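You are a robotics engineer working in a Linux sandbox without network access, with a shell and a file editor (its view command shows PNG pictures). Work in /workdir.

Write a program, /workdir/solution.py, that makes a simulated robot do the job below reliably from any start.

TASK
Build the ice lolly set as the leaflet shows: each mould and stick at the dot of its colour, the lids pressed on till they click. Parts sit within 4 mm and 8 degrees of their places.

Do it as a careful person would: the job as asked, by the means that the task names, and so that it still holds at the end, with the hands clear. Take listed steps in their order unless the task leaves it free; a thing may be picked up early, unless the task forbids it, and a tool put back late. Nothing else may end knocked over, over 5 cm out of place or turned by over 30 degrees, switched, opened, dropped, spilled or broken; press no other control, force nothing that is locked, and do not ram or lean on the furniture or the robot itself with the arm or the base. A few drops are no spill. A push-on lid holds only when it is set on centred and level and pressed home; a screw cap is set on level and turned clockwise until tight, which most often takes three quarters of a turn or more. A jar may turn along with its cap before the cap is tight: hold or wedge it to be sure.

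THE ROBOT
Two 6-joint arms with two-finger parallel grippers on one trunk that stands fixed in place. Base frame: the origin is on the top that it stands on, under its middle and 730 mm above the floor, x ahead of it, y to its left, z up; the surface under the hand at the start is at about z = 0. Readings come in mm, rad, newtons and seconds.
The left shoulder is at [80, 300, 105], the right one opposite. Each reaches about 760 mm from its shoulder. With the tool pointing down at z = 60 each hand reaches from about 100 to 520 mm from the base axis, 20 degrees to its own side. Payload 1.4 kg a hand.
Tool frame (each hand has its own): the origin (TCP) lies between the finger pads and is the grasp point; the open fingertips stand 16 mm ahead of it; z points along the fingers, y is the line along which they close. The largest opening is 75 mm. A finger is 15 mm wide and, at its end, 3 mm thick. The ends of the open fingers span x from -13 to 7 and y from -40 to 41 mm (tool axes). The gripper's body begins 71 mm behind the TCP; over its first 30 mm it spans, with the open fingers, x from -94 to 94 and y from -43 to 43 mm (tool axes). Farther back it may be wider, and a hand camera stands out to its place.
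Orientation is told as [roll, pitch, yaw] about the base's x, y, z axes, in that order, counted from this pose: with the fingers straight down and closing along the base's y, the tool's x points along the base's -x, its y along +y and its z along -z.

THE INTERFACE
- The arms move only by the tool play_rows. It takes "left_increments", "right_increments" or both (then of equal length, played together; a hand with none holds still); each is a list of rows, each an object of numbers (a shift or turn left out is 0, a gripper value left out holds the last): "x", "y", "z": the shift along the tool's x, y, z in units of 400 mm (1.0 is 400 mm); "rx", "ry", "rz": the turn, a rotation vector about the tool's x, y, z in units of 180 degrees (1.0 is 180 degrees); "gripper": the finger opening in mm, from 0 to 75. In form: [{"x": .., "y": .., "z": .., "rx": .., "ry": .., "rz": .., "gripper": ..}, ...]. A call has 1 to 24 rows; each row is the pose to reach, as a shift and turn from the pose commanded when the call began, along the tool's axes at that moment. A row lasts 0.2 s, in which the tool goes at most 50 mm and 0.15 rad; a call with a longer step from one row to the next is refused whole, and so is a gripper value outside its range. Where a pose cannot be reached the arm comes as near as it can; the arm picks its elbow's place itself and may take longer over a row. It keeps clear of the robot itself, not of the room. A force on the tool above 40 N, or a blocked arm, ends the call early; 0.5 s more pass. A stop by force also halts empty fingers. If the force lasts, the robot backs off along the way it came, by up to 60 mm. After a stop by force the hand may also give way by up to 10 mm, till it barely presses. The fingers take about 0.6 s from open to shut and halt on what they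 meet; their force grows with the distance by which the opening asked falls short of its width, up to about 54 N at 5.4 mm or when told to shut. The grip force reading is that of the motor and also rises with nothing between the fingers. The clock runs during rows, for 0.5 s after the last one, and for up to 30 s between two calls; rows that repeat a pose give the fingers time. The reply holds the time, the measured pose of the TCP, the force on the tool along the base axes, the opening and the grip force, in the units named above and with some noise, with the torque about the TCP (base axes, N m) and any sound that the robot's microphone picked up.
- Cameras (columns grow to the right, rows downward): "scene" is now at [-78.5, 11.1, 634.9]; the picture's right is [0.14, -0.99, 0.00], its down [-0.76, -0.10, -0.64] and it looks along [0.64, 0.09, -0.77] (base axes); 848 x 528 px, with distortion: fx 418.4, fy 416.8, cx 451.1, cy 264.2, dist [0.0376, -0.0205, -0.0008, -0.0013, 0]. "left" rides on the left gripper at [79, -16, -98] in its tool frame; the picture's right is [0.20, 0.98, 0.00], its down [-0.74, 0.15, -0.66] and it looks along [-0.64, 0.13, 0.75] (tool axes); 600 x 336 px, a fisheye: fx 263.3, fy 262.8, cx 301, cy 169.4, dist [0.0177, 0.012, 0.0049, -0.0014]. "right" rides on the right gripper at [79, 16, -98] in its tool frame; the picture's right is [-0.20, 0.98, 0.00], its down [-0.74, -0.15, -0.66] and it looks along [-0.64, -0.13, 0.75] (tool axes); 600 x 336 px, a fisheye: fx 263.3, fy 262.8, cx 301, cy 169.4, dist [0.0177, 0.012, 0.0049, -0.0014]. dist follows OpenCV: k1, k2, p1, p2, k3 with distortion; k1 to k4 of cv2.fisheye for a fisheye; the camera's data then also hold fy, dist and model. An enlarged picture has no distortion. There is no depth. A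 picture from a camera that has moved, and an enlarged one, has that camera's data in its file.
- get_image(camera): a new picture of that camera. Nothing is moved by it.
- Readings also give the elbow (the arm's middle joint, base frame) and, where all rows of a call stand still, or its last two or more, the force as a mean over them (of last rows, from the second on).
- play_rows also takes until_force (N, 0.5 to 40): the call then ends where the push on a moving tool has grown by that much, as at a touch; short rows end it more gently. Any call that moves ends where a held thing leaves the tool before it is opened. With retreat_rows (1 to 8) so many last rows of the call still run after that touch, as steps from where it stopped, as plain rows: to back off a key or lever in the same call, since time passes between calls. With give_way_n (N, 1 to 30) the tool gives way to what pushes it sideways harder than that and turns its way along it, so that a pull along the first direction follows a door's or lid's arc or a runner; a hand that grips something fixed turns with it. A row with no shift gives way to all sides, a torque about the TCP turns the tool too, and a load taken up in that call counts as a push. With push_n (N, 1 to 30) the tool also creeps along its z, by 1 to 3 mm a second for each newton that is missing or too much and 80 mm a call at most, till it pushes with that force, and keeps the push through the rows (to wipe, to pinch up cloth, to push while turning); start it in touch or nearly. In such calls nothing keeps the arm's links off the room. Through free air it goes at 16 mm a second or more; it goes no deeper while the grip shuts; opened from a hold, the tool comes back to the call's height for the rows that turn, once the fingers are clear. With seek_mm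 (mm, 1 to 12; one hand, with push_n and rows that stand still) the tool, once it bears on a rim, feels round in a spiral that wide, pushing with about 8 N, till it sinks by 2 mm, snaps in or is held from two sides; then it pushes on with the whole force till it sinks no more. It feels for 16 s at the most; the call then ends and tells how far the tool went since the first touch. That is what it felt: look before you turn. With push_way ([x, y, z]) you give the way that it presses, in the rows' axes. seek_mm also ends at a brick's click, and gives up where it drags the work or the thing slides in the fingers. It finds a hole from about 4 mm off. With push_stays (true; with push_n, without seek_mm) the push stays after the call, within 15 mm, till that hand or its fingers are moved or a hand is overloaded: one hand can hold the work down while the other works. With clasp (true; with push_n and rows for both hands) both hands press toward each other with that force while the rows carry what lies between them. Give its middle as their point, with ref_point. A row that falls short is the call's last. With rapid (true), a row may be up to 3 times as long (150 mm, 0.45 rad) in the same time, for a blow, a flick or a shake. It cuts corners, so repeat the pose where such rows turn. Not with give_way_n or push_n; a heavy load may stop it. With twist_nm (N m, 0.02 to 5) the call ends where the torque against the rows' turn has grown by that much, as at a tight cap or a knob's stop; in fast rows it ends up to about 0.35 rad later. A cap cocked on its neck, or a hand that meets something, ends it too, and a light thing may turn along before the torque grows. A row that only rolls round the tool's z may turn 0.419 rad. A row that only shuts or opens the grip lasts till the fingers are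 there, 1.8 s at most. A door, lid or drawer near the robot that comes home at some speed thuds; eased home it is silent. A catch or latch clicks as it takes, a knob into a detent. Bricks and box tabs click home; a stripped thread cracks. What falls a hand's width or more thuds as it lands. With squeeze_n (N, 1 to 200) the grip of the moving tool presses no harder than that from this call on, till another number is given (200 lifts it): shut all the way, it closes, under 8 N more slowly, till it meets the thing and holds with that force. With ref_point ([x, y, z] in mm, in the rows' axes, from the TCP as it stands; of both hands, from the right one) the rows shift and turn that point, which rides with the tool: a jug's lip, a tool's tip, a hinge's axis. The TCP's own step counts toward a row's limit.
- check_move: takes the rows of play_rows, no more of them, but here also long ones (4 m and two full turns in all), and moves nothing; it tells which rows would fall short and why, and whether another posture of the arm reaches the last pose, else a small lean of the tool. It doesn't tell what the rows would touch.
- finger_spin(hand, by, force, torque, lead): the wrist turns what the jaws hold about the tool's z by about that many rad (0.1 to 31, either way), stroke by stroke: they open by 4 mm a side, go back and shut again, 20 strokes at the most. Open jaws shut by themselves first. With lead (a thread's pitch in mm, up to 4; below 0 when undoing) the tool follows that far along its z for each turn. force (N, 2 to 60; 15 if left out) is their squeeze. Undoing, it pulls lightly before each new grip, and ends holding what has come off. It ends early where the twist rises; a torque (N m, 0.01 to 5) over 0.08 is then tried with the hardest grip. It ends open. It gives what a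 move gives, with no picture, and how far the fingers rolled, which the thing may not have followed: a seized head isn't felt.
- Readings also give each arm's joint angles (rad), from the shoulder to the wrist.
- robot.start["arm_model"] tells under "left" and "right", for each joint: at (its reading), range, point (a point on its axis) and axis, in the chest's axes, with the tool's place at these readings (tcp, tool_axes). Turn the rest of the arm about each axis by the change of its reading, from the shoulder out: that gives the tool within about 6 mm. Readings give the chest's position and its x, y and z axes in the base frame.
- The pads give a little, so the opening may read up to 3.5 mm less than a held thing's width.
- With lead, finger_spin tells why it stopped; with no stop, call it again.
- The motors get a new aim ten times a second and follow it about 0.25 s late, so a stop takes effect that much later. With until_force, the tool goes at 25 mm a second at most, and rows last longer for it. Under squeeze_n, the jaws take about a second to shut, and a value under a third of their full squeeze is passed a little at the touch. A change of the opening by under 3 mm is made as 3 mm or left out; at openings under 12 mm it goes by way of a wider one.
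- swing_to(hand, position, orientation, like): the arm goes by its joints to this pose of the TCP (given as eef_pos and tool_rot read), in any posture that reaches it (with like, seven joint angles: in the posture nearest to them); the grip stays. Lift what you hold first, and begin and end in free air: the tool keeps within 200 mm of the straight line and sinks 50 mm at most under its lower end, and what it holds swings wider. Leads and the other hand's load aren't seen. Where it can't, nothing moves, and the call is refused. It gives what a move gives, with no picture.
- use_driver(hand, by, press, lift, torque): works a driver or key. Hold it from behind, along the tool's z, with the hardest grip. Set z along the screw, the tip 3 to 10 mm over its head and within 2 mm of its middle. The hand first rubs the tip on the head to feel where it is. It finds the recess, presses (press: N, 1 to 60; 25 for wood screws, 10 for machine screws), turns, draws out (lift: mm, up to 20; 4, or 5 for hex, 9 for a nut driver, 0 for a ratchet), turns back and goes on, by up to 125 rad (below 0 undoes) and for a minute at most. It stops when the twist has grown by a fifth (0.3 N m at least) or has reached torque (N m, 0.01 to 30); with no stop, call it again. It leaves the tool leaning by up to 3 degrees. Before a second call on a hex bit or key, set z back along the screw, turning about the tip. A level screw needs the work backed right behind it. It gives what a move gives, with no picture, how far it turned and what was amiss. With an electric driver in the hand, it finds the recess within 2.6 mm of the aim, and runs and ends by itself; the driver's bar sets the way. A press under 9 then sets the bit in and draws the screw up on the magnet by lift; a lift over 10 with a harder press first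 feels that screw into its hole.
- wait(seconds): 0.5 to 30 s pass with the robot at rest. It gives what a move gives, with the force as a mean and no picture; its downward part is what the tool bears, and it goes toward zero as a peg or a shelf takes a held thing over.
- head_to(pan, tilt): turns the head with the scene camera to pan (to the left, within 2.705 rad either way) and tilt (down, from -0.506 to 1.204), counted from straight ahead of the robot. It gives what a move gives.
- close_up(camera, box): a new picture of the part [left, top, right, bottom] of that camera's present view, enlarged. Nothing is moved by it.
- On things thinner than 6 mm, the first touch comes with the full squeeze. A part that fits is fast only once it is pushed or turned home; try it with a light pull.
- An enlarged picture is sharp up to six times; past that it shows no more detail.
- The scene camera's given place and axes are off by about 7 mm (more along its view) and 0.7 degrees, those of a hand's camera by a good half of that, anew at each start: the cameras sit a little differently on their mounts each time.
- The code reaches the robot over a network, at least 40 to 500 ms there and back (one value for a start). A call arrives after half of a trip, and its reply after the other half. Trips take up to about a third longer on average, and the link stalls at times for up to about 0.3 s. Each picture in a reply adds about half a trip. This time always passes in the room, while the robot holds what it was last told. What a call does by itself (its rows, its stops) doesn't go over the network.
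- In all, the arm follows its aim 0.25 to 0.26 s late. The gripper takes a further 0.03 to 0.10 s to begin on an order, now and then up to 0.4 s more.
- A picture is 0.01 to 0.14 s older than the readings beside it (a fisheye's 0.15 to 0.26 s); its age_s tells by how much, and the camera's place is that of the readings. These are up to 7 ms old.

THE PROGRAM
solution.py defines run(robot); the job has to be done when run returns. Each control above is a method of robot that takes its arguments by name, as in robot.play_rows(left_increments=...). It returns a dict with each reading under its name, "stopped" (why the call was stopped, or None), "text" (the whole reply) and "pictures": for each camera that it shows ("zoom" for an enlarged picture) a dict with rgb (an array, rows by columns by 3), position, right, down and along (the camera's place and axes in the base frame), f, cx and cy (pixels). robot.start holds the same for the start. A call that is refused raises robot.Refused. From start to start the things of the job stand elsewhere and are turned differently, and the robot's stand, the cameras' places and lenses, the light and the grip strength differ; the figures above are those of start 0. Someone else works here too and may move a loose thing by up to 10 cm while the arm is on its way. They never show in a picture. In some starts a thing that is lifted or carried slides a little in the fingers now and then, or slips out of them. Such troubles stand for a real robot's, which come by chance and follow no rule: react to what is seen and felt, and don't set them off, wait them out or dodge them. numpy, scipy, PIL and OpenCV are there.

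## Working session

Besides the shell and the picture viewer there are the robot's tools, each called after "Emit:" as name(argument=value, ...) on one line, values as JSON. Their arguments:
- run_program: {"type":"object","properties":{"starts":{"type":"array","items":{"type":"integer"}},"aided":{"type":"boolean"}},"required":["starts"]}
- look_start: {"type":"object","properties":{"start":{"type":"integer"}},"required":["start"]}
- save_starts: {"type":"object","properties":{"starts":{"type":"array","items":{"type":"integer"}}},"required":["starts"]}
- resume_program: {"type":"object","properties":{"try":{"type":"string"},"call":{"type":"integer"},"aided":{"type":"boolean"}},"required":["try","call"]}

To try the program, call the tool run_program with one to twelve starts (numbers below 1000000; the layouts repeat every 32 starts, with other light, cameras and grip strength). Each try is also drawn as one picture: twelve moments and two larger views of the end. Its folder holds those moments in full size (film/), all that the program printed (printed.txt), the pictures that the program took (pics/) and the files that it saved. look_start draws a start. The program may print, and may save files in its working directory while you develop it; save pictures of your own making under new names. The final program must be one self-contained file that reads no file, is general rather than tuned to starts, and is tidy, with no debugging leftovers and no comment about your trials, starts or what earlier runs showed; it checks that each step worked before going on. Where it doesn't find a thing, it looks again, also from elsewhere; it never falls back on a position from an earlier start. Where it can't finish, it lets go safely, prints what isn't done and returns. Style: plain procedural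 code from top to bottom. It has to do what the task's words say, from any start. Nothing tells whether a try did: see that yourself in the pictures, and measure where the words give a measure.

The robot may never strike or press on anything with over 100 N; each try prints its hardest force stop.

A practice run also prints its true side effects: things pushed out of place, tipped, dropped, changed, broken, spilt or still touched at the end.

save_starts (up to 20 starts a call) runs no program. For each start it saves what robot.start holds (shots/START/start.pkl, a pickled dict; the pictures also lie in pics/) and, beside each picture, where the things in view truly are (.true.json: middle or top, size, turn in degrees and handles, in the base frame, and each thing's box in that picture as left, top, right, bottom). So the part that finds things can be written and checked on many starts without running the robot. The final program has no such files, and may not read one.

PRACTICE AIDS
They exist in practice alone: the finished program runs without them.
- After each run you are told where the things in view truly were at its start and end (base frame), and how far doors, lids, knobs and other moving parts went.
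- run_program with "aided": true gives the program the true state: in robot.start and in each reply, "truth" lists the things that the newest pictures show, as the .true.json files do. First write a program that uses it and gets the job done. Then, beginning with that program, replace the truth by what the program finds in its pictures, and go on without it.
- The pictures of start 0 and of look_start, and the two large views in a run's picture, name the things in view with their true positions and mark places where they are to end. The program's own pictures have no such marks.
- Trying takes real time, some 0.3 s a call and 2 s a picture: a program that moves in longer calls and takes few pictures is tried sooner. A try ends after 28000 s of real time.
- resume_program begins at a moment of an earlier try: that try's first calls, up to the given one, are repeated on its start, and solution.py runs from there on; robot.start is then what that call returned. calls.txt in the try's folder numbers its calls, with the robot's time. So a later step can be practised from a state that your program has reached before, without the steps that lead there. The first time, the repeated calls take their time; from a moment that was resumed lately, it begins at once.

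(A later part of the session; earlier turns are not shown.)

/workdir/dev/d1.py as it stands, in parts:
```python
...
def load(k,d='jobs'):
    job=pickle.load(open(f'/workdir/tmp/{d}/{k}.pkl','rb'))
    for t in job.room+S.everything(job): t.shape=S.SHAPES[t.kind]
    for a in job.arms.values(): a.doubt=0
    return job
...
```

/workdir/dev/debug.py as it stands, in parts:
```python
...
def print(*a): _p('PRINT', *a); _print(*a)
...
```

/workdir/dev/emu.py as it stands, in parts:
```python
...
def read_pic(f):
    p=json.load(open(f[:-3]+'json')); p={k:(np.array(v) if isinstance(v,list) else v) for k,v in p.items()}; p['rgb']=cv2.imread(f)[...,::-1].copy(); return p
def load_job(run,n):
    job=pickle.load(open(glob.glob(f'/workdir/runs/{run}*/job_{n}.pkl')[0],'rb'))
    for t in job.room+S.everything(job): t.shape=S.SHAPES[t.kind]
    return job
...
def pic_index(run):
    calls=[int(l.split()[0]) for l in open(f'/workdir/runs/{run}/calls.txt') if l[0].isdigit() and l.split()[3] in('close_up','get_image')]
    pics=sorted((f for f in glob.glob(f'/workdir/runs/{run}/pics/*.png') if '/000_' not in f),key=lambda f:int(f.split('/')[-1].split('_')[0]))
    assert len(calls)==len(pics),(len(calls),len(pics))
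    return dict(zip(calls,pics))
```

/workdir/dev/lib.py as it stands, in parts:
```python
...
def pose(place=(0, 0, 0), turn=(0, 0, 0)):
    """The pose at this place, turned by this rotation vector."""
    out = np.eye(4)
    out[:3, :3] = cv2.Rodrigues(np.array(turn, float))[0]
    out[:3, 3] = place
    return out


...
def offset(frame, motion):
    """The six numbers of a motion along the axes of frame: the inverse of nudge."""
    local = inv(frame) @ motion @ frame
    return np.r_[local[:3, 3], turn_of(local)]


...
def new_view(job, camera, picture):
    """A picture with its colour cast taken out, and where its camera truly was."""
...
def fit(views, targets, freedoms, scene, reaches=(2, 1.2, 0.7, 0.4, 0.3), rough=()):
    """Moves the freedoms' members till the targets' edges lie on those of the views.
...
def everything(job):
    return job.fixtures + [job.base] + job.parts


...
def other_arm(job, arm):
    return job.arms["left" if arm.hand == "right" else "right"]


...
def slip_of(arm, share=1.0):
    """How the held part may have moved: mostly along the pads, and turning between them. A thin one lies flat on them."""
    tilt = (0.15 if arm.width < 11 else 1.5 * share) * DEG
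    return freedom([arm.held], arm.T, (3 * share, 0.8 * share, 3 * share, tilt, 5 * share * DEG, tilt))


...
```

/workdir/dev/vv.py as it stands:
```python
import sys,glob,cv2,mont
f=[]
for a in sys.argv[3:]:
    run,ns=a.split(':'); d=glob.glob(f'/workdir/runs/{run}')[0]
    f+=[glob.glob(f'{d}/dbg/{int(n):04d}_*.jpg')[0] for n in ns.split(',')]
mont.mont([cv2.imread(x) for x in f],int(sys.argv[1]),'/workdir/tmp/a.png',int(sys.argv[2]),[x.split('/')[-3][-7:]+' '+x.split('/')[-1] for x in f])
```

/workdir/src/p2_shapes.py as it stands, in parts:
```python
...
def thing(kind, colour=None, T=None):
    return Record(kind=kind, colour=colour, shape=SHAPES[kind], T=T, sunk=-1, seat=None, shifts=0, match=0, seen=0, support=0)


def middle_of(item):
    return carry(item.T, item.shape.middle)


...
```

```bash
cd /workdir; cat src/p4*.py
```

```text
# ---------------------------------------------------------------- pictures

# For each colour: the middle and half width of its hues, and its least and greatest saturation.
COLOURS = {"red": (4, 12, 0.58, 2), "orange": (28.5, 8.5, 0.68, 2), "yellow": (47, 9.5, 0.62, 2),
           "green": (97, 30, 0.42, 2), "purple": (275, 27, 0.33, 2), "blue": (215, 14, 0.38, 2),
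           "pink": (337, 22, 0.22, 0.7)}
LOLLIES = ["purple", "yellow", "red", "orange", "green"]


def likeness(image, colour, pale=False):
    """For each pixel, from 0 to 1, how much it is of this colour; with pale, also where gloss washes it out."""
    hue, saturation, value = np.moveaxis(cv2.cvtColor(image, cv2.COLOR_RGB2HSV), -1, 0)
    if colour == "grey" or colour == "white" and pale:
        return np.clip((0.38 - saturation) / 0.15, 0, 1) * np.clip(value / 0.15 - 1, 0, 1)
    if colour == "white":
        return np.clip((0.28 - saturation) / 0.18, 0, 1) * np.clip(value - 0.05, 0, 1)
    middle, width, least, most = COLOURS[colour]
    off = np.abs((hue - middle + 180) % 360 - 180)
    rich = saturation / (least + 0.15) if pale else (saturation - least) / 0.1 + 0.5
    return (np.clip((width - off) / (6 if pale else 3) + 0.5 + 0.3 * pale, 0, 1) * np.clip(rich, 0, 1)
            * np.clip((most - saturation) / 0.1 + 0.5, 0, 1) * np.clip((value - 0.03) / 0.05, 0, 1))


def project(view, points):
    """The pixels of points that are given in the camera's axes."""
    lens, k = view.lens, view.lens.get("dist")
    if lens.get("model") == "fisheye":
        out = np.hypot(points[..., 0], points[..., 1]) + 1e-9
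        angle = np.minimum(np.arctan2(out, points[..., 2]), 1.8)
        scale = angle * np.polyval(np.r_[k[::-1], 1], angle ** 2) / out
        x, y = points[..., 0] * scale, points[..., 1] * scale
    else:
        depth = np.maximum(points[..., 2], 1.0)
        x, y = points[..., 0] / depth, points[..., 1] / depth
        if k is not None:
            r2 = np.minimum(x * x + y * y, 2.5)
            scale = 1 + k[0] * r2 + k[1] * r2 ** 2 + k[4] * r2 ** 3
            x, y = (x * scale + 2 * k[2] * x * y + k[3] * (r2 + 2 * x * x),
                    y * scale + 2 * k[3] * x * y + k[2] * (r2 + 2 * y * y))
    return np.stack([lens["f"] * x + lens["cx"], lens.get("fy", lens["f"]) * y + lens["cy"]], -1)


def pixels(view, points):
    return project(view, carry(inv(view.T), points))


def in_picture(view, uv, border=4):
    rows, columns = view.image.shape[:2]
    return (uv >= border).all(-1) & (uv[..., 0] < columns - border) & (uv[..., 1] < rows - border)


def colours_at(view, uv):
    uv = uv.astype(np.float32)
    return cv2.remap(view.image, uv[..., 0], uv[..., 1], cv2.INTER_LINEAR, borderMode=cv2.BORDER_REPLICATE)


def sight_line(view, uv):
    """The direction in which the camera sees a pixel, or each of many."""
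    flat = np.zeros(np.shape(uv))
    for _ in range(8):
        angle = norm(flat, axis=-1, keepdims=True) * (view.lens.get("model") == "fisheye")
        ray = np.concatenate([flat * np.sinc(angle / np.pi), np.cos(angle)], -1)
        flat = flat + (uv - project(view, ray)) / view.lens["f"]
    return unit(ray) @ view.T[:3, :3].T


def at_height(view, uv, z):
    ray = sight_line(view, uv)
    return view.T[:3, 3] + ray * (z - view.T[2, 3]) / np.minimum(ray[..., 2:], -0.05)


def pixels_per_mm(view, point):
    return view.lens["f"] / norm(point - view.T[:3, 3])


def new_view(job, camera, picture):
    """A picture with its colour cast taken out, and where its camera truly was."""
    image = cv2.GaussianBlur(picture["rgb"].astype(np.float32), (0, 0), 0.8)
    if camera not in job.white:
        darkest = image.min(2)
        job.white[camera] = image[darkest > np.percentile(darkest, 97)].mean(0)
    view = Record(camera=camera, lens={k: v for k, v in picture.items() if k != "rgb"}, image=image / job.white[camera])
    if camera == "scene":
        view.T = job.scene_T = camera_pose(picture) @ job.scene_mount
    else:
        arm = job.arms[camera]
        note_tool(arm, camera_pose(picture) @ inv(arm.told_mount))
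        view.T = arm.T @ arm.mount
    view.robot = [part for arm in job.arms.values() for part in parts_now(arm)[:3 if arm.hand == camera else 6]]
    job.lenses.setdefault(camera, view)
    return view


def wide_view(job, camera):
    return new_view(job, camera, job.robot.get_image(camera=camera)["pictures"][camera])


def close_view(job, camera, points, border=6):
    """An enlarged picture of the part of the camera's view that holds these points."""
    whole = job.lenses[camera]
    T = job.scene_T if camera == "scene" else job.arms[camera].T @ job.arms[camera].mount
    uv = project(whole, carry(inv(T), points))
    size = np.array(whole.image.shape[1::-1])
    low, high = np.clip(uv.min(0) - border, 0, size), np.clip(uv.max(0) + border, 0, size)
    half = np.maximum((high - low) / 2, size / 11 if camera == "scene" else 36)
    middle = np.clip((low + high) / 2, half, size - half)
    box = [int(round(v)) for v in (*(middle - half), *(middle + half))]
    return new_view(job, camera, job.robot.close_up(camera=camera, box=box)["pictures"]["zoom"])


# ---------------------------------------------------------------- fitting shapes to pictures

def behind(view, points, things, slack=0.3):
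    """Which points (in the camera's axes) lie behind one of the things."""
    out = np.zeros(len(points), bool)
    far = norm(points, axis=1)
    rays = (points / far[:, None]).astype(np.float32)
    to_camera = inv(view.T)
    for item in things:
        M = to_camera @ item.T
        middle = carry(M, item.shape.middle)
        along = rays @ middle
        near = np.flatnonzero(~out & (middle @ middle - along ** 2 < item.shape.radius ** 2)
                              & (far > along - item.shape.radius))
        if len(near):
            a, b, c = np.moveaxis(carry(M, item.shape.faces), 1, 0)
            planes = np.array([np.cross(a, b), np.cross(b, c), np.cross(c, a)])
            volume = (planes[0] * c).sum(1)
            facing = volume < -1e-6
            sides = rays[near] @ planes[:, facing].transpose(0, 2, 1).astype(np.float32)
            inside = (sides <= 0).all(0) & (sides.sum(0) * (far[near, None] - slack) < volume[facing])
            out[near] = inside.any(1)
    return out


def edge_points(view, item, scene, spacing):
    """Points along the edges of the item that this view shows, with their normals in the picture.

    At a border (1) the item's colour ends along the normal, or begins (-1).
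    """
    M = inv(view.T) @ item.T
    edges = item.shape.edges
    start, end = carry(M, edges[:, 0]), carry(M, edges[:, 1])
    left, right = edges[:, 2] @ M[:3, :3].T, edges[:, 3] @ M[:3, :3].T
    left_seen, right_seen = (left * start).sum(1) < 0, (right * start).sum(1) < 0
    convex = (np.cross(left, right) * (end - start)).sum(1) > -1e-6
    outline = (left_seen != right_seen) & convex
    crease = left_seen & right_seen & ((left * right).sum(1) < 0.8)
    length = np.minimum(norm(project(view, end) - project(view, start), axis=1), 1500)
    count = np.where((outline | crease) & (start[:, 2] > 15) & (end[:, 2] > 15), length / spacing + 0.6, 0).astype(int)
    k = np.repeat(np.arange(len(edges)), count)
    share = (np.arange(len(k)) - np.repeat(np.cumsum(count) - count, count) + 0.5) / count[k]
    points = start[k] + (end - start)[k] * share[:, None]
    keep = in_picture(view, project(view, points)) & (carry(inv(M), points)[:, 2] > item.sunk)
    points, k = points[keep], k[keep]
    keep = ~behind(view, points + 0.05 * (left + right)[k], [item] + [s for s in scene if s is not item] + view.robot)
    points, k = points[keep], k[keep]
    uv = project(view, points)
    way = unit(end - start)[k] * np.where(left_seen[k], 1, -1)[:, None]
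    along = unit(project(view, points + 0.01 * way) - uv)
    normal = np.stack([-along[:, 1], along[:, 0]], 1)
    slope = np.stack([((project(view, points + 0.01 * axis) - uv) * normal).sum(1) for axis in (X, Y, Z)], 1) / 0.01
    beyond = 20 * (points + 2.5 * slope / (slope ** 2).sum(1, keepdims=True))
    alike = behind(view, beyond, [item] + [s for s in scene if s.colour == item.colour and s is not item])
    outline, lighter = outline[k] & ~alike, np.where(crease[k], (right - left)[k] @ view.T[2, :3], 0)
    border = outline * 1.0
    if item.colour == "white":     # only its upper faces look white
        upper = np.where(left_seen[:, None], left, right)[k] @ view.T[2, :3] > 0.3
        border = border * upper - np.sign(lighter) * (np.abs(lighter) > 0.7) * convex[k]
    return Record(points=carry(view.T, points), uv=uv, along=along, normal=normal, slope=slope @ view.T[:3, :3].T,
                  outline=outline, lighter=lighter, border=border)


def seek_edges(view, found, colour, reach, rough):
    """For each edge point: how far along its normal the picture shows that edge, and how surely."""
    steps = np.arange(-int(2.5 * reach) - 6, int(2.5 * reach) + 7)
    across = found.uv[:, None] + steps[:, None] * found.normal[:, None]
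    line = sum(colours_at(view, across + side * found.along[:, None]) for side in (-1.5, 0, 1.5)) / 3
    white = colour == "white"
    own = likeness(line, colour, pale=not (white and rough))
    inner, outer = (own[:, :-6] + own[:, 1:-5]) / 2, (own[:, 6:] + own[:, 5:-1]) / 2
    ending = (inner - outer) * found.border[:, None]
    if rough:
        change = np.maximum(ending, 0) + 0.3 * (own[:, 2:-4] - own[:, 4:-2]) * found.border[:, None]
        sure = np.clip(2.5 * ending - 0.3, 0, 1)
    else:
        step = line[:, 4:-2] - line[:, 2:-4]
        change = norm(step, axis=2)
        wrong_way = step.sum(2) * found.lighter[:, None] * (np.abs(found.lighter[:, None]) > 0.25) < 0
        within = np.minimum(inner, outer) * np.where(wrong_way, 0.3 if white else 0.2, 0.7)
        bounding = inner * (1 - 0.45 * outer) if white else np.clip(0.28 + 1.5 * (inner - outer), 0, 1)
        fitting = np.where(found.outline[:, None], bounding, within)
        sure = fitting * np.clip(change / (norm(line[:, 3:-3], axis=2) + 0.15) / 0.07 - 0.25, 0, 1)
    before, here, after = change[:, :-2], change[:, 1:-1], change[:, 2:]
    place = steps[4:-4] + np.clip(0.5 * (before - after) / np.minimum(before - 2 * here + after, -1e-9), -1, 1)
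    sure = sure[:, 1:-1] * ((here > before) & (here >= after))
    best = (sure * np.sqrt(np.abs(here)) * np.exp(-0.5 * (place / reach) ** 2)).argmax(1)
    rows = np.arange(len(best))
    return place[rows, best], sure[rows, best]


def freedom(members, frame, doubt):
    """Things and views that may move as one, along the axes of frame, by about doubt."""
    return Record(members=members, frame=frame.copy(), doubt=np.array(doubt, float), moved=np.zeros(6))


def fit(views, targets, freedoms, scene, reaches=(2, 1.2, 0.7, 0.4, 0.3), rough=()):
    """Moves the freedoms' members till the targets' edges lie on those of the views.

    Each round looks as far as its reach (mm); the rough rounds come first and go by colour alone.
    Each target gets the length of its outline in view (seen), the share of it that was found (match),
    and the length of all its edges found less that of the outline missed (support).
    """
    # Besides, the outlines in each view may all lie a little too far in or out.
    weight = np.concatenate([f.doubt for f in freedoms] + [np.full(len(views), 0.4)]) ** -2
    for number, reach in enumerate(tuple(rough) + tuple(reaches)):
        rows, tally = [(np.zeros((0, len(weight))),) + (np.zeros(0),) * 5], []
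        for view in views:
            for item in targets:
                scale = pixels_per_mm(view, middle_of(item))
                spacing = np.clip(scale * item.shape.radius / 16, 3, 9) * (1.5 if number < len(rough) else 1)
                found = edge_points(view, item, scene, spacing)
                if len(found.uv) < 4:
                    continue
                window = np.clip(reach * scale, 1.0, 60)
                miss, sure = seek_edges(view, found, item.colour, window, number < len(rough))
                slopes = []
                for f in freedoms:
                    sign = any(m is item for m in f.members) - any(m is view for m in f.members)
                    lever = np.cross(found.points - f.frame[:3, 3], found.slope)
                    slopes += [sign * found.slope @ f.frame[:3, :3], sign * lever @ f.frame[:3, :3]]
                slopes += [found.border[:, None] * (other is view) for other in views]
                noise = (0.4 ** 2 + (0.08 * scale) ** 2 + (0.4 * window) ** 2) * 20 / spacing
                rows.append((np.hstack(slopes), miss, sure, *np.outer([noise, window, 0.8 + 0.3 * scale], miss * 0 + 1)))
                tally.append((item, found.outline | (found.border != 0), spacing / scale))
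        slopes, miss, sure, noise, window, tolerance = (np.concatenate(column) for column in zip(*rows))
        moved, step = np.concatenate([f.moved for f in freedoms] + [np.zeros(len(views))]), np.zeros(len(weight))
        for _ in range(5):
            trust = sure / noise / (1 + ((miss - slopes @ step) / window) ** 2) ** 2
            knowledge = slopes.T @ (slopes * trust[:, None])
            step = np.linalg.solve(knowledge + np.diag(weight), slopes.T @ (trust * miss) - weight * moved)
        for k, f in enumerate(freedoms):
            f.moved = f.moved + step[6 * k:6 * k + 6]
            motion = nudge(f.frame, step[6 * k:6 * k + 6])
            f.frame = motion @ f.frame
            for member in f.members:
                member.T = motion @ member.T
    hit, first = (np.abs(miss - slopes @ step) < tolerance) * np.clip(5 * sure - 0.75, 0, 1), 0
    for item in targets:
        item.match = item.seen = item.support = 0.0
    for item, outline, length in tally:
        own, first = hit[first:first + len(outline)], first + len(outline)
        item.match += length * (outline * own).sum()
        item.seen += length * outline.sum()
        item.support += length * (own.sum() - (outline * (1 - own)).sum())
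    for item in targets:
        item.match /= max(item.seen, 10)
```

```bash
cd /workdir; python dev/vv.py 2 900 048_start84:382,389,395,408 048_start91:1081,1087
```

```text
(no output)
```

View /workdir/tmp/a.png

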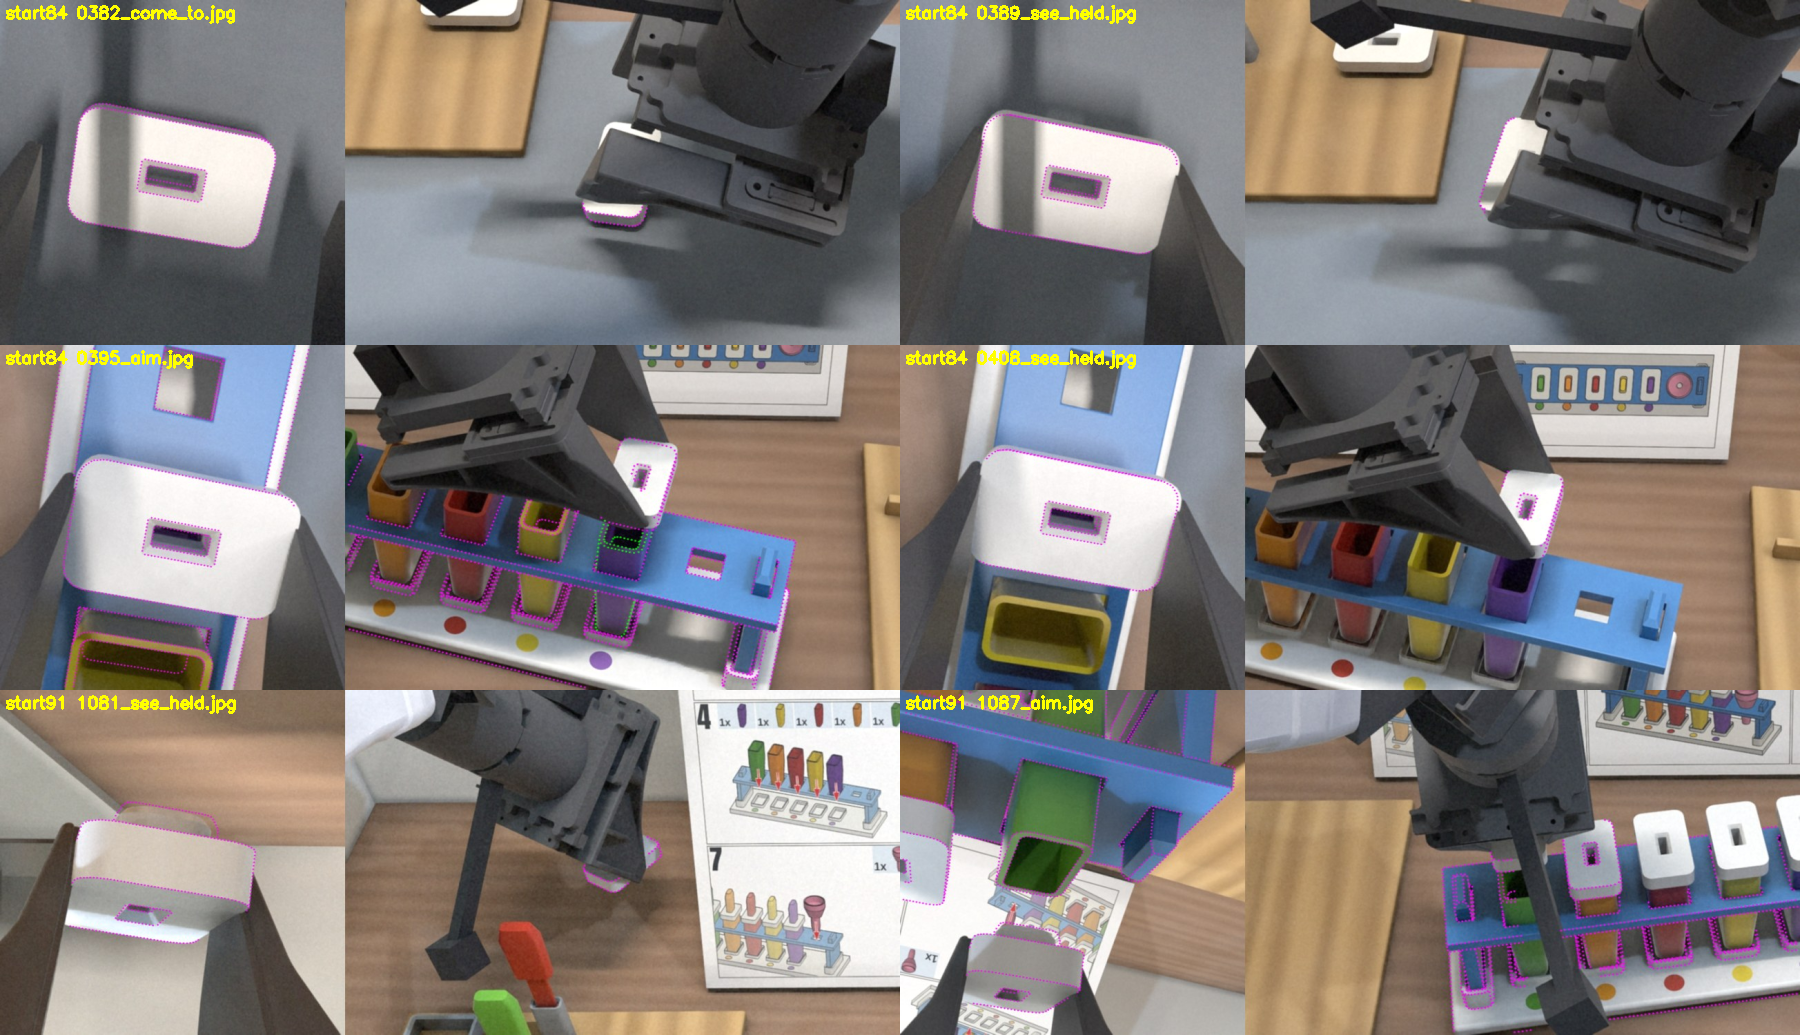

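```bash
cd /workdir; cat dev/emu.py; ls dev; cat dev/st3.py
```

```text
import pickle,numpy as np,cv2,sys,time,os,json
os.system('cat /workdir/src/p*.py > /workdir/dev/lib.py') if not os.environ.get('NOBUILD') else 0
import lib as S, mont
np.set_printoptions(precision=1,suppress=True,linewidth=170)
class Emu:
    def __init__(s,run):
        s.L=pickle.load(open(run+'/log.pkl','rb')); s.start=s.L[0]['start']; s.wide=s.L[1]['pic']; s.tiles=[l['pic'] for l in s.L[4:]]; s.n=0
    def get_image(s,camera): return dict(pictures={camera:s.wide})
    def close_up(s,camera,box):
        s.n+=1; v=S.Record(lens=s.wide,T=np.eye(4)); r=S.sight_line(v,np.array([box[:2],box[2:]],float)); r=r[:,:2]/r[:,2:]
        f=min(848/(r[1,0]-r[0,0]),527/(r[1,1]-r[0,1])); c=np.array([424,263.5])-f*r.mean(0)
        u,w=np.meshgrid(np.arange(848.),np.arange(527.)); P=np.stack([(u-c[0])/f,(w-c[1])/f,u*0+1],-1)
        uv=S.project(v,P).astype(np.float32); out=ref=cv2.remap(s.wide['rgb'],uv[...,0],uv[...,1],cv2.INTER_CUBIC); best=np.zeros(u.shape)
        for t in s.tiles:
            uv=S.project(S.Record(lens=t),P).astype(np.float32); m=np.minimum(np.minimum(uv[...,0],846-uv[...,0]),np.minimum(uv[...,1],525-uv[...,1]))
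            if (m>best).any():
                im=cv2.remap(t['rgb'],uv[...,0],uv[...,1],cv2.INTER_CUBIC); g=ref[m>0].mean()/im[m>0].mean()
                out=np.where((m>best)[...,None],np.clip(im*g,0,255),out); best=np.maximum(m,best)
        return dict(pictures=dict(zoom=dict({k:s.wide[k] for k in('position','right','down','along')},rgb=out.astype(np.uint8),f=f,cx=c[0],cy=c[1])))
def newjob(e):
    job=S.Record(robot=e,arms={h:S.new_arm(e.start,h) for h in S.SIDE},white={},lenses={},scene_mount=np.eye(4),parts=[],fixtures=[],room=[S.thing('table',T=np.eye(4)),S.thing('trunk',T=np.eye(4))])
    for h,a in job.arms.items(): S.note_tool(a,S.read_tool(e.L[1]['r'],h))
    return job
def overlay(view,things,scale=1,scene=None):
    im=cv2.resize((255*np.clip(view.image/np.percentile(view.image,99.5),0,1)**.75).astype(np.uint8)[...,::-1],None,fx=scale,fy=scale,interpolation=cv2.INTER_CUBIC)
    for t in things:
        if len(t.shape.edges): P=S.edge_points(view,t,[x for x in scene or things if x.kind not in('wall','table','trunk')],3).uv
        else:
            for o in S.outlines(view,t) if t.kind not in('wall','table','trunk') else []: cv2.polylines(im,[np.int32(o*scale)],True,(255,255,0),1)
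            P=S.pixels(view,S.carry(t.T,np.outer(np.arange(-600,600,10),S.Y))) if t.kind=='wall' else []
        for u,v in P: cv2.circle(im,(int(((u+.5)*scale-.5)*16),int(((v+.5)*scale-.5)*16)),10,(0,0,255),-1,cv2.LINE_AA,4)
    return im
def tilt(t): return np.degrees(np.arccos(np.clip(t.T[2,2],-1,1)))
def say(t): return f"{t.colour} {t.kind} {S.middle_of(t)} yaw {np.degrees(S.heading(t.T[:3,1]))-90:.0f} tilt {tilt(t):.0f} m {getattr(t,'match',0):.2f} seen {getattr(t,'seen',0):.0f}"
import glob
def load_look(run,n):
    pre,pics,who=pickle.load(open(glob.glob(f'/workdir/runs/{run}*/dbg/{n:04d}.pkl')[0],'rb'))
    job,hand,points,targets,freedoms,a=pickle.loads(pre)
    for t in job.room+S.everything(job): t.shape=S.SHAPES[t.kind]
    it=iter(pics); job.robot=S.Record(close_up=lambda **k:dict(pictures=next(it)),get_image=lambda **k:dict(pictures=next(it)))
    return job,job.arms[hand],points,targets,freedoms,a
def read_pic(f):
    p=json.load(open(f[:-3]+'json')); p={k:(np.array(v) if isinstance(v,list) else v) for k,v in p.items()}; p['rgb']=cv2.imread(f)[...,::-1].copy(); return p
def load_job(run,n):
    job=pickle.load(open(glob.glob(f'/workdir/runs/{run}*/job_{n}.pkl')[0],'rb'))
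    for t in job.room+S.everything(job): t.shape=S.SHAPES[t.kind]
    return job
def why_not(job,item,hand,skew=S.UPRIGHT,top=12):
    arm=job.arms[hand]; g=S.grips_of(item.kind); tools=item.T@g.tools@skew
    ang=S.link_angles(arm,tools); room=S.joint_room(ang-arm.zero); rows=[]
    ok=np.flatnonzero((room>0.04)&(tools[:,2,2]<=0))
    obs=S.obstacles(job,item)
    for k in ok:
        parts=S.arm_parts(arm,arm.fix@S.link_poses(ang[k],hand),g.widths[k]+S.SPARE)[:5]
        G=np.array([[S.clearance(S.balls_of(p),[o]) for o in obs]+[4*S.clearance(S.balls_of(p),[item])-2] for p in parts])
        i,j=np.unravel_index(G.argmin(),G.shape)
        rows.append((G.min(),f"{parts[i].kind} vs {(obs+[item])[j].colour} {(obs+[item])[j].kind}",g.widths[k],g.tools[k][:3,3],np.round(tools[k][:3,2],2),np.round(ang[k],2),G.min(1)))
    rows.sort(key=lambda r:-r[0])
    print(len(ok),'reachable')
    for r in rows[:top]: print(f'{r[0]:.1f}',*r[1:])
def pic_index(run):
    calls=[int(l.split()[0]) for l in open(f'/workdir/runs/{run}/calls.txt') if l[0].isdigit() and l.split()[3] in('close_up','get_image')]
    pics=sorted((f for f in glob.glob(f'/workdir/runs/{run}/pics/*.png') if '/000_' not in f),key=lambda f:int(f.split('/')[-1].split('_')[0]))
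    assert len(calls)==len(pics),(len(calls),len(pics))
    return dict(zip(calls,pics))
b.sh
base.py
cams8.pkl
cfg.json
ch1.py
ch2.py
ch3.py
ch4.py
ch5.py
ch6.py
ch7.py
ch8.py
d1.py
d2.py
d3.py
d4.py
d5.py
d6.py
d7.py
d8.py
debug.py
e1.py
e2.py
e3.py
e4.py
e5.py
e6.py
e7.py
e8.py
e9.py
ed.py
emu.py
exp_jam.py
f1.py
f2.py
fit0.py
g1.py
g2.py
h1.py
h2.py
inc.sh
kin0.py
kin_010_start12.pkl
kin_010_start2.pkl
lib.py
m1.py
m2.py
m3.py
m4.py
m5.py
meas.py
mk.sh
mont.py
s1.py
s2.py
s3.py
s4.py
s5.py
shapefit.py
st.py
st2.py
st3.py
t1.py
t10.py
t11.py
t12.py
t13.py
t14.py
t15.py
t16.py
t17.py
t2.py
t20.py
t3.py
t4.py
t5.py
t6.py
t7.py
t8.py
t9.py
v.py
vv.py
w1.py
x1.py
x2.py
x3.py
x4.py
x5.py
y1.py
y2.py
y3.py
z1.py
z2.py
z3.py
z4.py
z5.py
import sys,glob,re,collections
import numpy as np
kind=sys.argv[1]; rows=[]
for pat in sys.argv[2:]:
  for d in sorted(glob.glob(f'/workdir/runs/{pat}*')):
    on=False
    for l in open(d+'/log.txt'):
        if 'PLAN' in l:
            on=f' {kind} ' in l and 'DRAG' not in l and ' x None' not in l
            if on:
                g=re.findall(r"'(\d+) \[[^\]]*\] \[([^\]]*)\]'",l); w=g[-1][0]; z=[float(x) for x in g[-1][1].split()]
                hand=re.search(r'(left|right) cost',l).group(1); meet='meet' in l
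                if meet: hand='left' if hand=='right' else 'right'
                r=dict(run=d.split('/')[-1]+l.split()[0],w=w,tilt=np.degrees(np.arccos(-z[2])),hand=hand,meet=meet,x=re.search(r' x (\S+)',l).group(1),rot=[],tries=0,seen=[],high=[])
        elif on:
            m=re.search(r'look (see_held|aim) hand \[[^\]]*\] \| \[([^\]]*)\].*?\| \w+ (\S+)/(\d+)',l)
            if m and m.group(1)=='aim': r['rot'].append([float(x) for x in m.group(2).split()]); r['seen'].append((float(m.group(3)),int(m.group(4))))
            if re.search(r'settle \(0\.[69], 7\)',l): r['tries']+=1
            m=re.search(r'press 8 .* high (\S+)',l)
            if m: r['high'].append(float(m.group(1)))
            if 'PLACED' in l or 'FAILED' in l or 'PRINT' in l:
                r['out']=l.split()[3]; on=False
                if r['rot']: rows.append(r)
by=collections.defaultdict(list)
for r in rows: by[r['w'],r['hand']].append(r)
for k,L in sorted(by.items()):
    S=np.array([np.sum(r['rot'],0) for r in L])
    print(k,len(L),'first try',sum(r['tries']==1 and r['out']=='PLACED' for r in L),'failed',sum(r['out']!='PLACED' for r in L),'rms slip',np.round(np.sqrt((S**2).mean(0)),1),'mean',np.round(S.mean(0),1),'tilt',round(np.mean([r['tilt'] for r in L])))
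for r in rows:
    if r['tries']!=1 or r['out']!='PLACED': print(r['run'],r['w'],r['hand'],'x',r['x'],f"t{r['tilt']:.0f}",'meet'*r['meet'],r['tries'],r['out'],np.round(np.sum(r['rot'],0),1),r['seen'][:3],r['high'])
```

```bash
cd /workdir; cat src/p3*.py
```

```text
# ---------------------------------------------------------------- the arms

SIDE = {"left": 1, "right": -1}
FINGERS_DOWN = spin(Y, np.pi)
# Joints here: shoulder yaw, shoulder pitch, elbow, wrist pitch, wrist swing, wrist roll.
JOINT_AXES = np.array([Z, Y, Y, Y, X, Z])
JOINT_PLACES = [pose((60, 0, 105)), pose((20, 0, 0)), pose((0, 0, 264), -Y * np.pi / 2),
                pose((245, 0, 60), -Y * np.pi / 2), pose((0, 0, -74)), pose()]
TOOL_PLACE = pose((-44, 0, -166.3), Y * np.pi)
JOINT_LOW = np.array([-2.0, -1.2, 0.45, -1.535, -1.4, -2.059])
JOINT_HIGH = np.array([2.0, 2.059, 2.7, 1.535, 1.4, 2.059])
STIFFNESS = np.array([80, 80, 80, 10, 10, 10.0])                  # N m a rad
PLAY = np.array([0.14, 0.03, 0.02, 0.04, 0.08, 0.05]) * DEG       # how far a link trails its motor
SAG = np.array([0, 0.05, 0.05, 0.35, 0.5, 0]) * DEG               # its bend for each N m of weight
FRICTION = np.array([0.25, 0.2, 0.15, 0.44, 0.5, 0.36]) * DEG     # how far a motor trails its command,
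DRAG = np.array([0, 0.072, 0.068, 0.1, 0.1, 0]) * DEG             # and how much farther for each N m of weight
GUARDED = np.array([(-47, 0, -48, 85), (87, 0, -111, 38), (0, 0, 0, 25.0)])     # balls round the hand
LINK_MASSES = [(1, 1.2, (0, 0, 132)), (2, 1.0, (130, 0, 55)), (3, 0.45, (20, 0, -60)), (4, 0.4, (0, 0, -20)),
               (5, 0.6, (0, 0, -80))]


def link_poses(q, hand):
    """The poses of the six links and of the tool; q may hold many postures."""
    T, links = pose(Y * 300 * SIDE[hand]), []
    for k in range(6):
        T = T @ JOINT_PLACES[k] @ spin(JOINT_AXES[k], q[..., k])
        links.append(T)
    return np.stack(links + [T @ TOOL_PLACE], -3)


def tool_pose(q, hand):
    return link_poses(q, hand)[..., 6, :, :]


def joints_for(T, hand):
    """The joint angles that put the tool at T; out of reach, the elbow's lies beyond its range."""
    wrist = T @ inv(TOOL_PLACE)
    place = wrist[..., :3, 3] - JOINT_PLACES[0][:3, 3] - Y * 300 * SIDE[hand]
    yaw = heading(place)
    M = spin(Z, -yaw) @ wrist
    pitch = np.arctan2(M[..., 0, 2], M[..., 2, 2])
    out, up = norm(place[..., :2], axis=-1) - 20 + 74 * np.sin(pitch), place[..., 2] + 74 * np.cos(pitch)
    forearm = np.hypot(245, 60)
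    cosine = (out ** 2 + up ** 2 - 264 ** 2 - forearm ** 2) / (2 * 264 * forearm)
    bend = np.arccos(np.clip(cosine, -1, 1))
    shoulder = np.arctan2(out, up) - np.arctan2(forearm * np.sin(bend), 264 + forearm * np.cos(bend))
    elbow = bend + np.arctan2(60, 245) - np.maximum(cosine - 1, 0)
    return np.stack([yaw, shoulder, elbow, (pitch - shoulder - elbow) % (2 * np.pi) - np.pi,
                     np.arcsin(np.clip(-M[..., 1, 2], -1, 1)), np.arctan2(M[..., 1, 0], M[..., 1, 1])], -1)


def joint_room(q):
    """How far the joints are from their nearest end."""
    return np.minimum(q - JOINT_LOW, JOINT_HIGH - q).min(-1)


def body_room(q):
    """How far the hand is from where the robot halts it, short of its own shoulder and upper arm."""
    links, gaps = link_poses(q, "left"), []
    for k, low, high, radius in ((0, -105, -26, 66), (1, 0, 264, 30)):
        balls = placed(inv(links[..., k, :, :]) @ links[..., 6, :, :], GUARDED)
        balls[..., 2] -= np.clip(balls[..., 2], low, high)
        gaps.append((norm(balls[..., :3], axis=-1) - balls[..., 3] - radius).min(-1))
    return np.minimum(*gaps)


def room_at(q):
    """How far the arm can go on from this posture, in rad."""
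    return np.minimum(joint_room(q), body_room(q) / 150)


def joint_torques(links, point, force):
    """The torques (N m) that a force at a point gives about the six joints."""
    axes = np.einsum("jab,jb->ja", links[:6, :3, :3], JOINT_AXES)
    return (np.cross(point - links[:6, :3, 3], force) * axes).sum(1) / 1000


def weight_torques(q, hand):
    links = link_poses(q, hand)
    return sum(joint_torques(links, carry(links[k], at), -9.81 * mass * Z) * (np.arange(6) <= k)
               for k, mass, at in LINK_MASSES)


def sag_at(q, hand):
    return SAG * weight_torques(q, hand)


def link_angles(arm, T):
    """The angles at which the links truly stand when the tool is at T."""
    return joints_for(inv(arm.fix) @ T, arm.hand)


def motor_angles(arm, angles):
    """The readings at which the links stand at these angles, apart from the joints' play."""
    return angles - arm.zero - sag_at(angles, arm.hand)


def note_tool(arm, read):
    """Takes in a reading of the tool's pose, and works out where the arm truly is."""
    q = joints_for(read, arm.hand)
    arm.trail = np.clip(arm.trail - (q - arm.q), -PLAY, PLAY)
    arm.q = q
    arm.angles = q + arm.zero + arm.trail + sag_at(q, arm.hand)
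    arm.T = arm.fix @ tool_pose(arm.angles, arm.hand)
    if arm.held is not None:
        arm.held.T = arm.T @ arm.grasp


def read_tool(reply, hand):
    roll, pitch, yaw = reply[hand + "_tool_rot"]
    return pose(reply[hand + "_eef_pos"], Z * yaw) @ spin(Y, pitch) @ spin(X, roll) @ FINGERS_DOWN


def camera_pose(picture):
    u, _, v = np.linalg.svd(np.array([picture["right"], picture["down"], picture["along"]]).T)
    out = pose(picture["position"])
    out[:3, :3] = u @ v
    return out


def new_arm(start, hand):
    read = read_tool(start, hand)
    q, mount = joints_for(read, hand), inv(read) @ camera_pose(start["pictures"][hand])
    return Record(hand=hand, q=q, angles=q, command=q, T=read, opening=start[hand + "_opening"], zero=np.zeros(6),
                  trail=np.zeros(6), bias=np.zeros(6), stand=np.eye(4), fix=np.eye(4), told_mount=mount, mount=mount,
                  doubt=30, astray=False, held=None, grasp=None, width=0)


def leaning(place, yaw, tilt):
    """The tool at a place, its fingers leaning by tilt toward the heading yaw, the camera behind."""
    return pose(place, Z * yaw) @ spin(Y, -tilt) @ FINGERS_DOWN


def finger_shape(side):
    """A wedge whose pad lies at y = 0. Its sections: z, how far back it reaches along x, its thickness."""
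    sections = [(-70, -96, 26), (-50, -96, 24), (-40, -66, 19), (-26, -46, 13), (-12, -31, 7), (-3, -22, 5),
                (5, -14, 4), (11, -8, 3.5), (16, -3, 3)]
    boxes = [(low[0], high[0], 7 - (low[1] + high[1]) / 2, low[2], 3.5 + (low[1] + high[1]) / 4, side * low[2] / 2)
             for low, high in zip(sections, sections[1:])]
    rings = [square(z, 9 - back, thick + 1, ((7 + back) / 2, side * thick / 2)) for z, back, thick in sections]
    return shape(boxes, [loft(rings)])


for _side in (1, -1):
    SHAPES["finger", _side] = finger_shape(_side)
    SHAPES["palm", _side] = shape([(-89, -63, 102, 86, -44, 0), (-109, -85, 24, 32, -82, 0), (-200, -88, 60, 60, -43, 0),
                                   (-126, -110, 100, 16, 30, -10 * _side), (-127, -95, 31, 31, 87, -17 * _side)])
SHAPES["wrist"] = shape([(-106, -40, 130, 64, 34, 0), (-45, 35, 76, 85)])
SHAPES["forearm"] = shape([(20, 100, 300, 80, 120, 0)])
SHAPES["upper arm"] = shape([(0, 300, 66, 86)])


def hand_parts(arm, tool, opening):
    fingers = [thing(("finger", side), T=tool @ slide(Y, side * opening / 2)) for side in (1, -1)]
    return fingers + [thing(("palm", SIDE[arm.hand]), T=tool)]


def arm_parts(arm, links, opening):
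    """The arm's parts as things, from the fingers up; links may hold many postures."""
    limbs = [thing(kind, T=links[..., k, :, :]) for k, kind in ((3, "wrist"), (2, "forearm"), (1, "upper arm"))]
    return hand_parts(arm, links[..., 6, :, :], opening) + limbs


def parts_now(arm):
    return arm_parts(arm, arm.fix @ link_poses(arm.angles, arm.hand), arm.opening)
```

```bash
cd /workdir/dev; cat > replay.py <<'E'
from emu import *
def looks(run):
    f=open(f'/workdir/runs/{run}/looks.pkl','rb'); out=[]
    try:
        while 1: out.append(pickle.load(f))
    except EOFError: return out
def state(run,n,L=None,P=None):
    """job, arm, views after the look that ended at call n (held part as fitted)"""
    L=L or looks(run); P=P or pic_index(run)
    js=sorted(int(f.split('_')[-1][:-4]) for f in glob.glob(f'/workdir/runs/{run}/job_*.pkl'))
    job=load_job(run,max(j for j in js if j<n))
    _,who,hand,kind,q,trail,fix0,fix,T,grasp=next(l for l in L if l[0]==n)
    arm=job.arms[hand]; arm.q,arm.trail,arm.fix,arm.T,arm.grasp=q,trail,fix,T,grasp
    j0=max(j for j in js if j<n)
    line=[l for l in open(f'/workdir/runs/{run}/log.txt') if 'PLAN' in l and int(l[1:].split()[0])<n][-1]
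    import re
    pos=np.array([float(x) for x in re.search(r'\[([^\]]*)\] yaw',line).group(1).split()])
    col=line.split('PLAN ')[1].split()[0]
    item=min((t for t in job.parts if t.kind==kind and t.colour==col),key=lambda t:np.linalg.norm(S.middle_of(t)-pos),default=None)
    if item is None or np.linalg.norm(S.middle_of(item)-pos)>20: item=S.thing(kind,col); job.parts.append(item)
    w=float(re.findall(r"'(\d+) \[",line)[-1]); arm.held,arm.width,arm.opening=item,w,w-1; item.sunk=-1
    o=S.other_arm(job,arm); o.angles=S.PARKED
    views=[S.new_view(job,c,read_pic(P[k])) for c,k in ((hand,n-1),('scene',n))]
    return job,arm,views
E
cat > r1.py <<'E'
from replay import *
run=sys.argv[1]
for n in map(int,sys.argv[2:]):
    job,arm,views=state(run,n); item=arm.held; g=arm.grasp
    print(n)
    for turn in (0,4,8,12,18,-4,-8,-18):
        for share in (3,1):
            item.T=arm.T@S.pose((0,0,0),S.Y*turn*S.DEG)@g
            S.fit(views,[item],[S.slip_of(arm,share)],S.everything(job),(3,2,2,1.2,0.7,0.4,0.3))
            o=S.offset(arm.T,item.T@np.linalg.inv(arm.T@g)); print('  ',turn,share,np.r_[o[:3],np.degrees(o[3:])],f'm {item.match:.2f} sup {item.support:.0f} seen {item.seen:.0f}',end=' |')
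        print()
E
python r1.py 048_start84 389 395 399 408
```

```text
389
   0 3 [ 0.1 -0.  -0.1  0.  -0.2  0.1] m 0.94 sup 251 seen 193 |   0 1 [ 0.1 -0.  -0.1 -0.  -0.2  0. ] m 0.94 sup 253 seen 195 |
   4 3 [ 0.1 -0.  -0.1  0.  -0.2  0. ] m 0.94 sup 251 seen 193 |   4 1 [ 0.1 -0.  -0.1 -0.  -0.1  0. ] m 0.94 sup 251 seen 193 |
   8 3 [ 0.1 -0.  -0.1  0.  -0.2  0.1] m 0.94 sup 251 seen 193 |   8 1 [ 0.1 -0.  -0.1 -0.  -0.1  0. ] m 0.94 sup 253 seen 195 |
   12 3 [ 0.  -0.  -0.1  0.  -0.   0.1] m 0.93 sup 252 seen 200 |   12 1 [ 0.  -0.  -0.1  0.  -0.   0. ] m 0.94 sup 253 seen 193 |
   18 3 [ 0.  -0.  -0.1  0.  -0.   0.1] m 0.93 sup 252 seen 200 |   18 1 [ 0.  -0.  -0.1  0.   0.1  0. ] m 0.94 sup 253 seen 193 |
   -4 3 [ 0.1 -0.  -0.1  0.  -0.2  0. ] m 0.94 sup 251 seen 193 |   -4 1 [-0.3  0.  -0.1 -0.   2.1 -0. ] m 0.94 sup 217 seen 152 |
   -8 3 [ 0.1 -0.  -0.1  0.  -0.2  0. ] m 0.94 sup 251 seen 193 |   -8 1 [ 0.1 -0.  -0.1  0.  -0.2  0.1] m 0.94 sup 255 seen 199 |
   -18 3 [ 0.1 -0.  -0.1  0.  -0.2  0. ] m 0.94 sup 249 seen 191 |   -18 1 [ 0.2 -0.  -0.1 -0.  -0.4  0. ] m 0.95 sup 252 seen 192 |
395
   0 3 [-0.3 -0.  -1.2  0.4  6.9  0.1] m 0.68 sup 234 seen 113 |   0 1 [-0.1  0.   0.1  0.2  0.1  0.1] m 0.64 sup 228 seen 154 |
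   4 3 [-0.3 -0.  -1.2  0.4  6.9  0.1] m 0.68 sup 234 seen 113 |   4 1 [-0.1  0.   0.1  0.2  0.2  0.1] m 0.63 sup 225 seen 156 |
   8 3 [-0.3 -0.  -1.2  0.4  6.8  0.1] m 0.66 sup 230 seen 113 |   8 1 [-0.1  0.   0.1  0.2  0.2  0.2] m 0.64 sup 231 seen 158 |
   12 3 [-0.3 -0.  -1.2  0.4  6.9  0.1] m 0.68 sup 234 seen 113 |   12 1 [-0.1  0.   0.1  0.2  0.2  0.1] m 0.63 sup 225 seen 156 |
   18 3 [-0.3 -0.  -1.2  0.4  6.9  0.1] m 0.68 sup 233 seen 113 |   18 1 [-0.2  0.   0.2  0.2  0.3  0.1] m 0.64 sup 229 seen 153 |
   -4 3 [-0.3 -0.  -1.2  0.4  6.8  0.1] m 0.68 sup 234 seen 113 |   -4 1 [-0.2 -0.1 -1.1  0.2  6.3  0.1] m 0.70 sup 242 seen 113 |
   -8 3 [-0.3 -0.  -1.2  0.4  6.7  0.1] m 0.66 sup 230 seen 113 |   -8 1 [-0.2 -0.1 -1.1  0.1  5.9  0. ] m 0.68 sup 238 seen 113 |
   -18 3 [ 0.1 -0.1 -0.4 -0.2  0.5 -0.1] m 0.53 sup 200 seen 117 |   -18 1 [-0.2 -0.  -0.   0.1  1.4  0.1] m 0.51 sup 188 seen 120 |
399
   0 3 [-0.  -0.1 -0.  -0.2  0.2 -0.1] m 0.60 sup 222 seen 148 |   0 1 [-0.1 -0.   0.   0.2  0.2  0.1] m 0.60 sup 227 seen 153 |
   4 3 [-0.  -0.1 -0.  -0.2  0.2 -0.1] m 0.61 sup 224 seen 147 |   4 1 [-0.1 -0.   0.1  0.3  0.3  0.2] m 0.61 sup 231 seen 156 |
   8 3 [-0.1 -0.   0.  -0.1  0.2 -0.1] m 0.60 sup 225 seen 149 |   8 1 [-0.1 -0.   0.   0.3  0.3  0.2] m 0.61 sup 229 seen 156 |
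   12 3 [-0.  -0.   0.   0.2  0.2  0.1] m 0.60 sup 225 seen 153 |   12 1 [-0.1  0.   0.1  0.3  0.4  0.2] m 0.60 sup 227 seen 156 |
   18 3 [-0.  -0.  -0.   0.2  0.2  0.1] m 0.60 sup 227 seen 153 |   18 1 [ 0.1 -0.2 -1.5 -0.2  5.9 -0.1] m 0.98 sup 330 seen 157 |
   -4 3 [-0.1 -0.   0.  -0.1  0.2 -0.1] m 0.61 sup 228 seen 147 |   -4 1 [-0.  -0.   0.   0.2  0.1  0.1] m 0.60 sup 229 seen 153 |
   -8 3 [-0.1  0.   0.   0.5  0.2  0.4] m 0.60 sup 230 seen 158 |   -8 1 [-0.  -0.  -0.   0.2  0.1  0.2] m 0.60 sup 226 seen 153 |
   -18 3 [ 0.2 -0.2 -1.6 -0.2  5.8 -0.1] m 0.97 sup 319 seen 153 |   -18 1 [ 0.3  0.   0.8  0.2 -4.9  0.1] m 0.66 sup 237 seen 115 |
408
   0 3 [ 0.3 -0.1 -0.4 -0.3 -0.1 -0.2] m 0.71 sup 261 seen 156 |   0 1 [ 0.3 -0.1 -0.4 -0.2 -0.1 -0.1] m 0.70 sup 258 seen 156 |
   4 3 [ 0.3 -0.1 -0.4 -0.3 -0.1 -0.2] m 0.71 sup 261 seen 156 |   4 1 [ 0.2 -0.1 -0.4 -0.2 -0.  -0.1] m 0.70 sup 257 seen 156 |
   8 3 [ 0.3 -0.1 -0.4 -0.3 -0.1 -0.2] m 0.71 sup 261 seen 156 |   8 1 [ 0.2 -0.1 -0.4 -0.2  0.  -0.1] m 0.71 sup 259 seen 156 |
   12 3 [ 0.3 -0.1 -0.4 -0.3 -0.1 -0.2] m 0.71 sup 261 seen 156 |   12 1 [ 0.2 -0.1 -0.4 -0.2  0.1 -0.1] m 0.71 sup 259 seen 156 |
   18 3 [ 0.3 -0.1 -0.4 -0.3 -0.1 -0.2] m 0.71 sup 261 seen 156 |   18 1 [ 0.2 -0.1 -0.4 -0.2  0.2 -0.1] m 0.71 sup 259 seen 156 |
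   -4 3 [ 0.3 -0.1 -0.4 -0.3 -0.1 -0.2] m 0.71 sup 261 seen 156 |   -4 1 [ 0.3 -0.1 -0.4 -0.2 -0.1 -0.1] m 0.70 sup 258 seen 156 |
   -8 3 [ 0.3 -0.1 -0.4 -0.3 -0.1 -0.2] m 0.71 sup 261 seen 156 |   -8 1 [ 0.3 -0.1 -0.4 -0.2 -0.2 -0.1] m 0.70 sup 258 seen 156 |
   -18 3 [ 0.  -0.  -0.5 -0.2  2.1 -0.2] m 0.86 sup 320 seen 161 |   -18 1 [ 0.2 -0.  -0.3  0.1 -0.1  0.1] m 0.52 sup 199 seen 111 |
```

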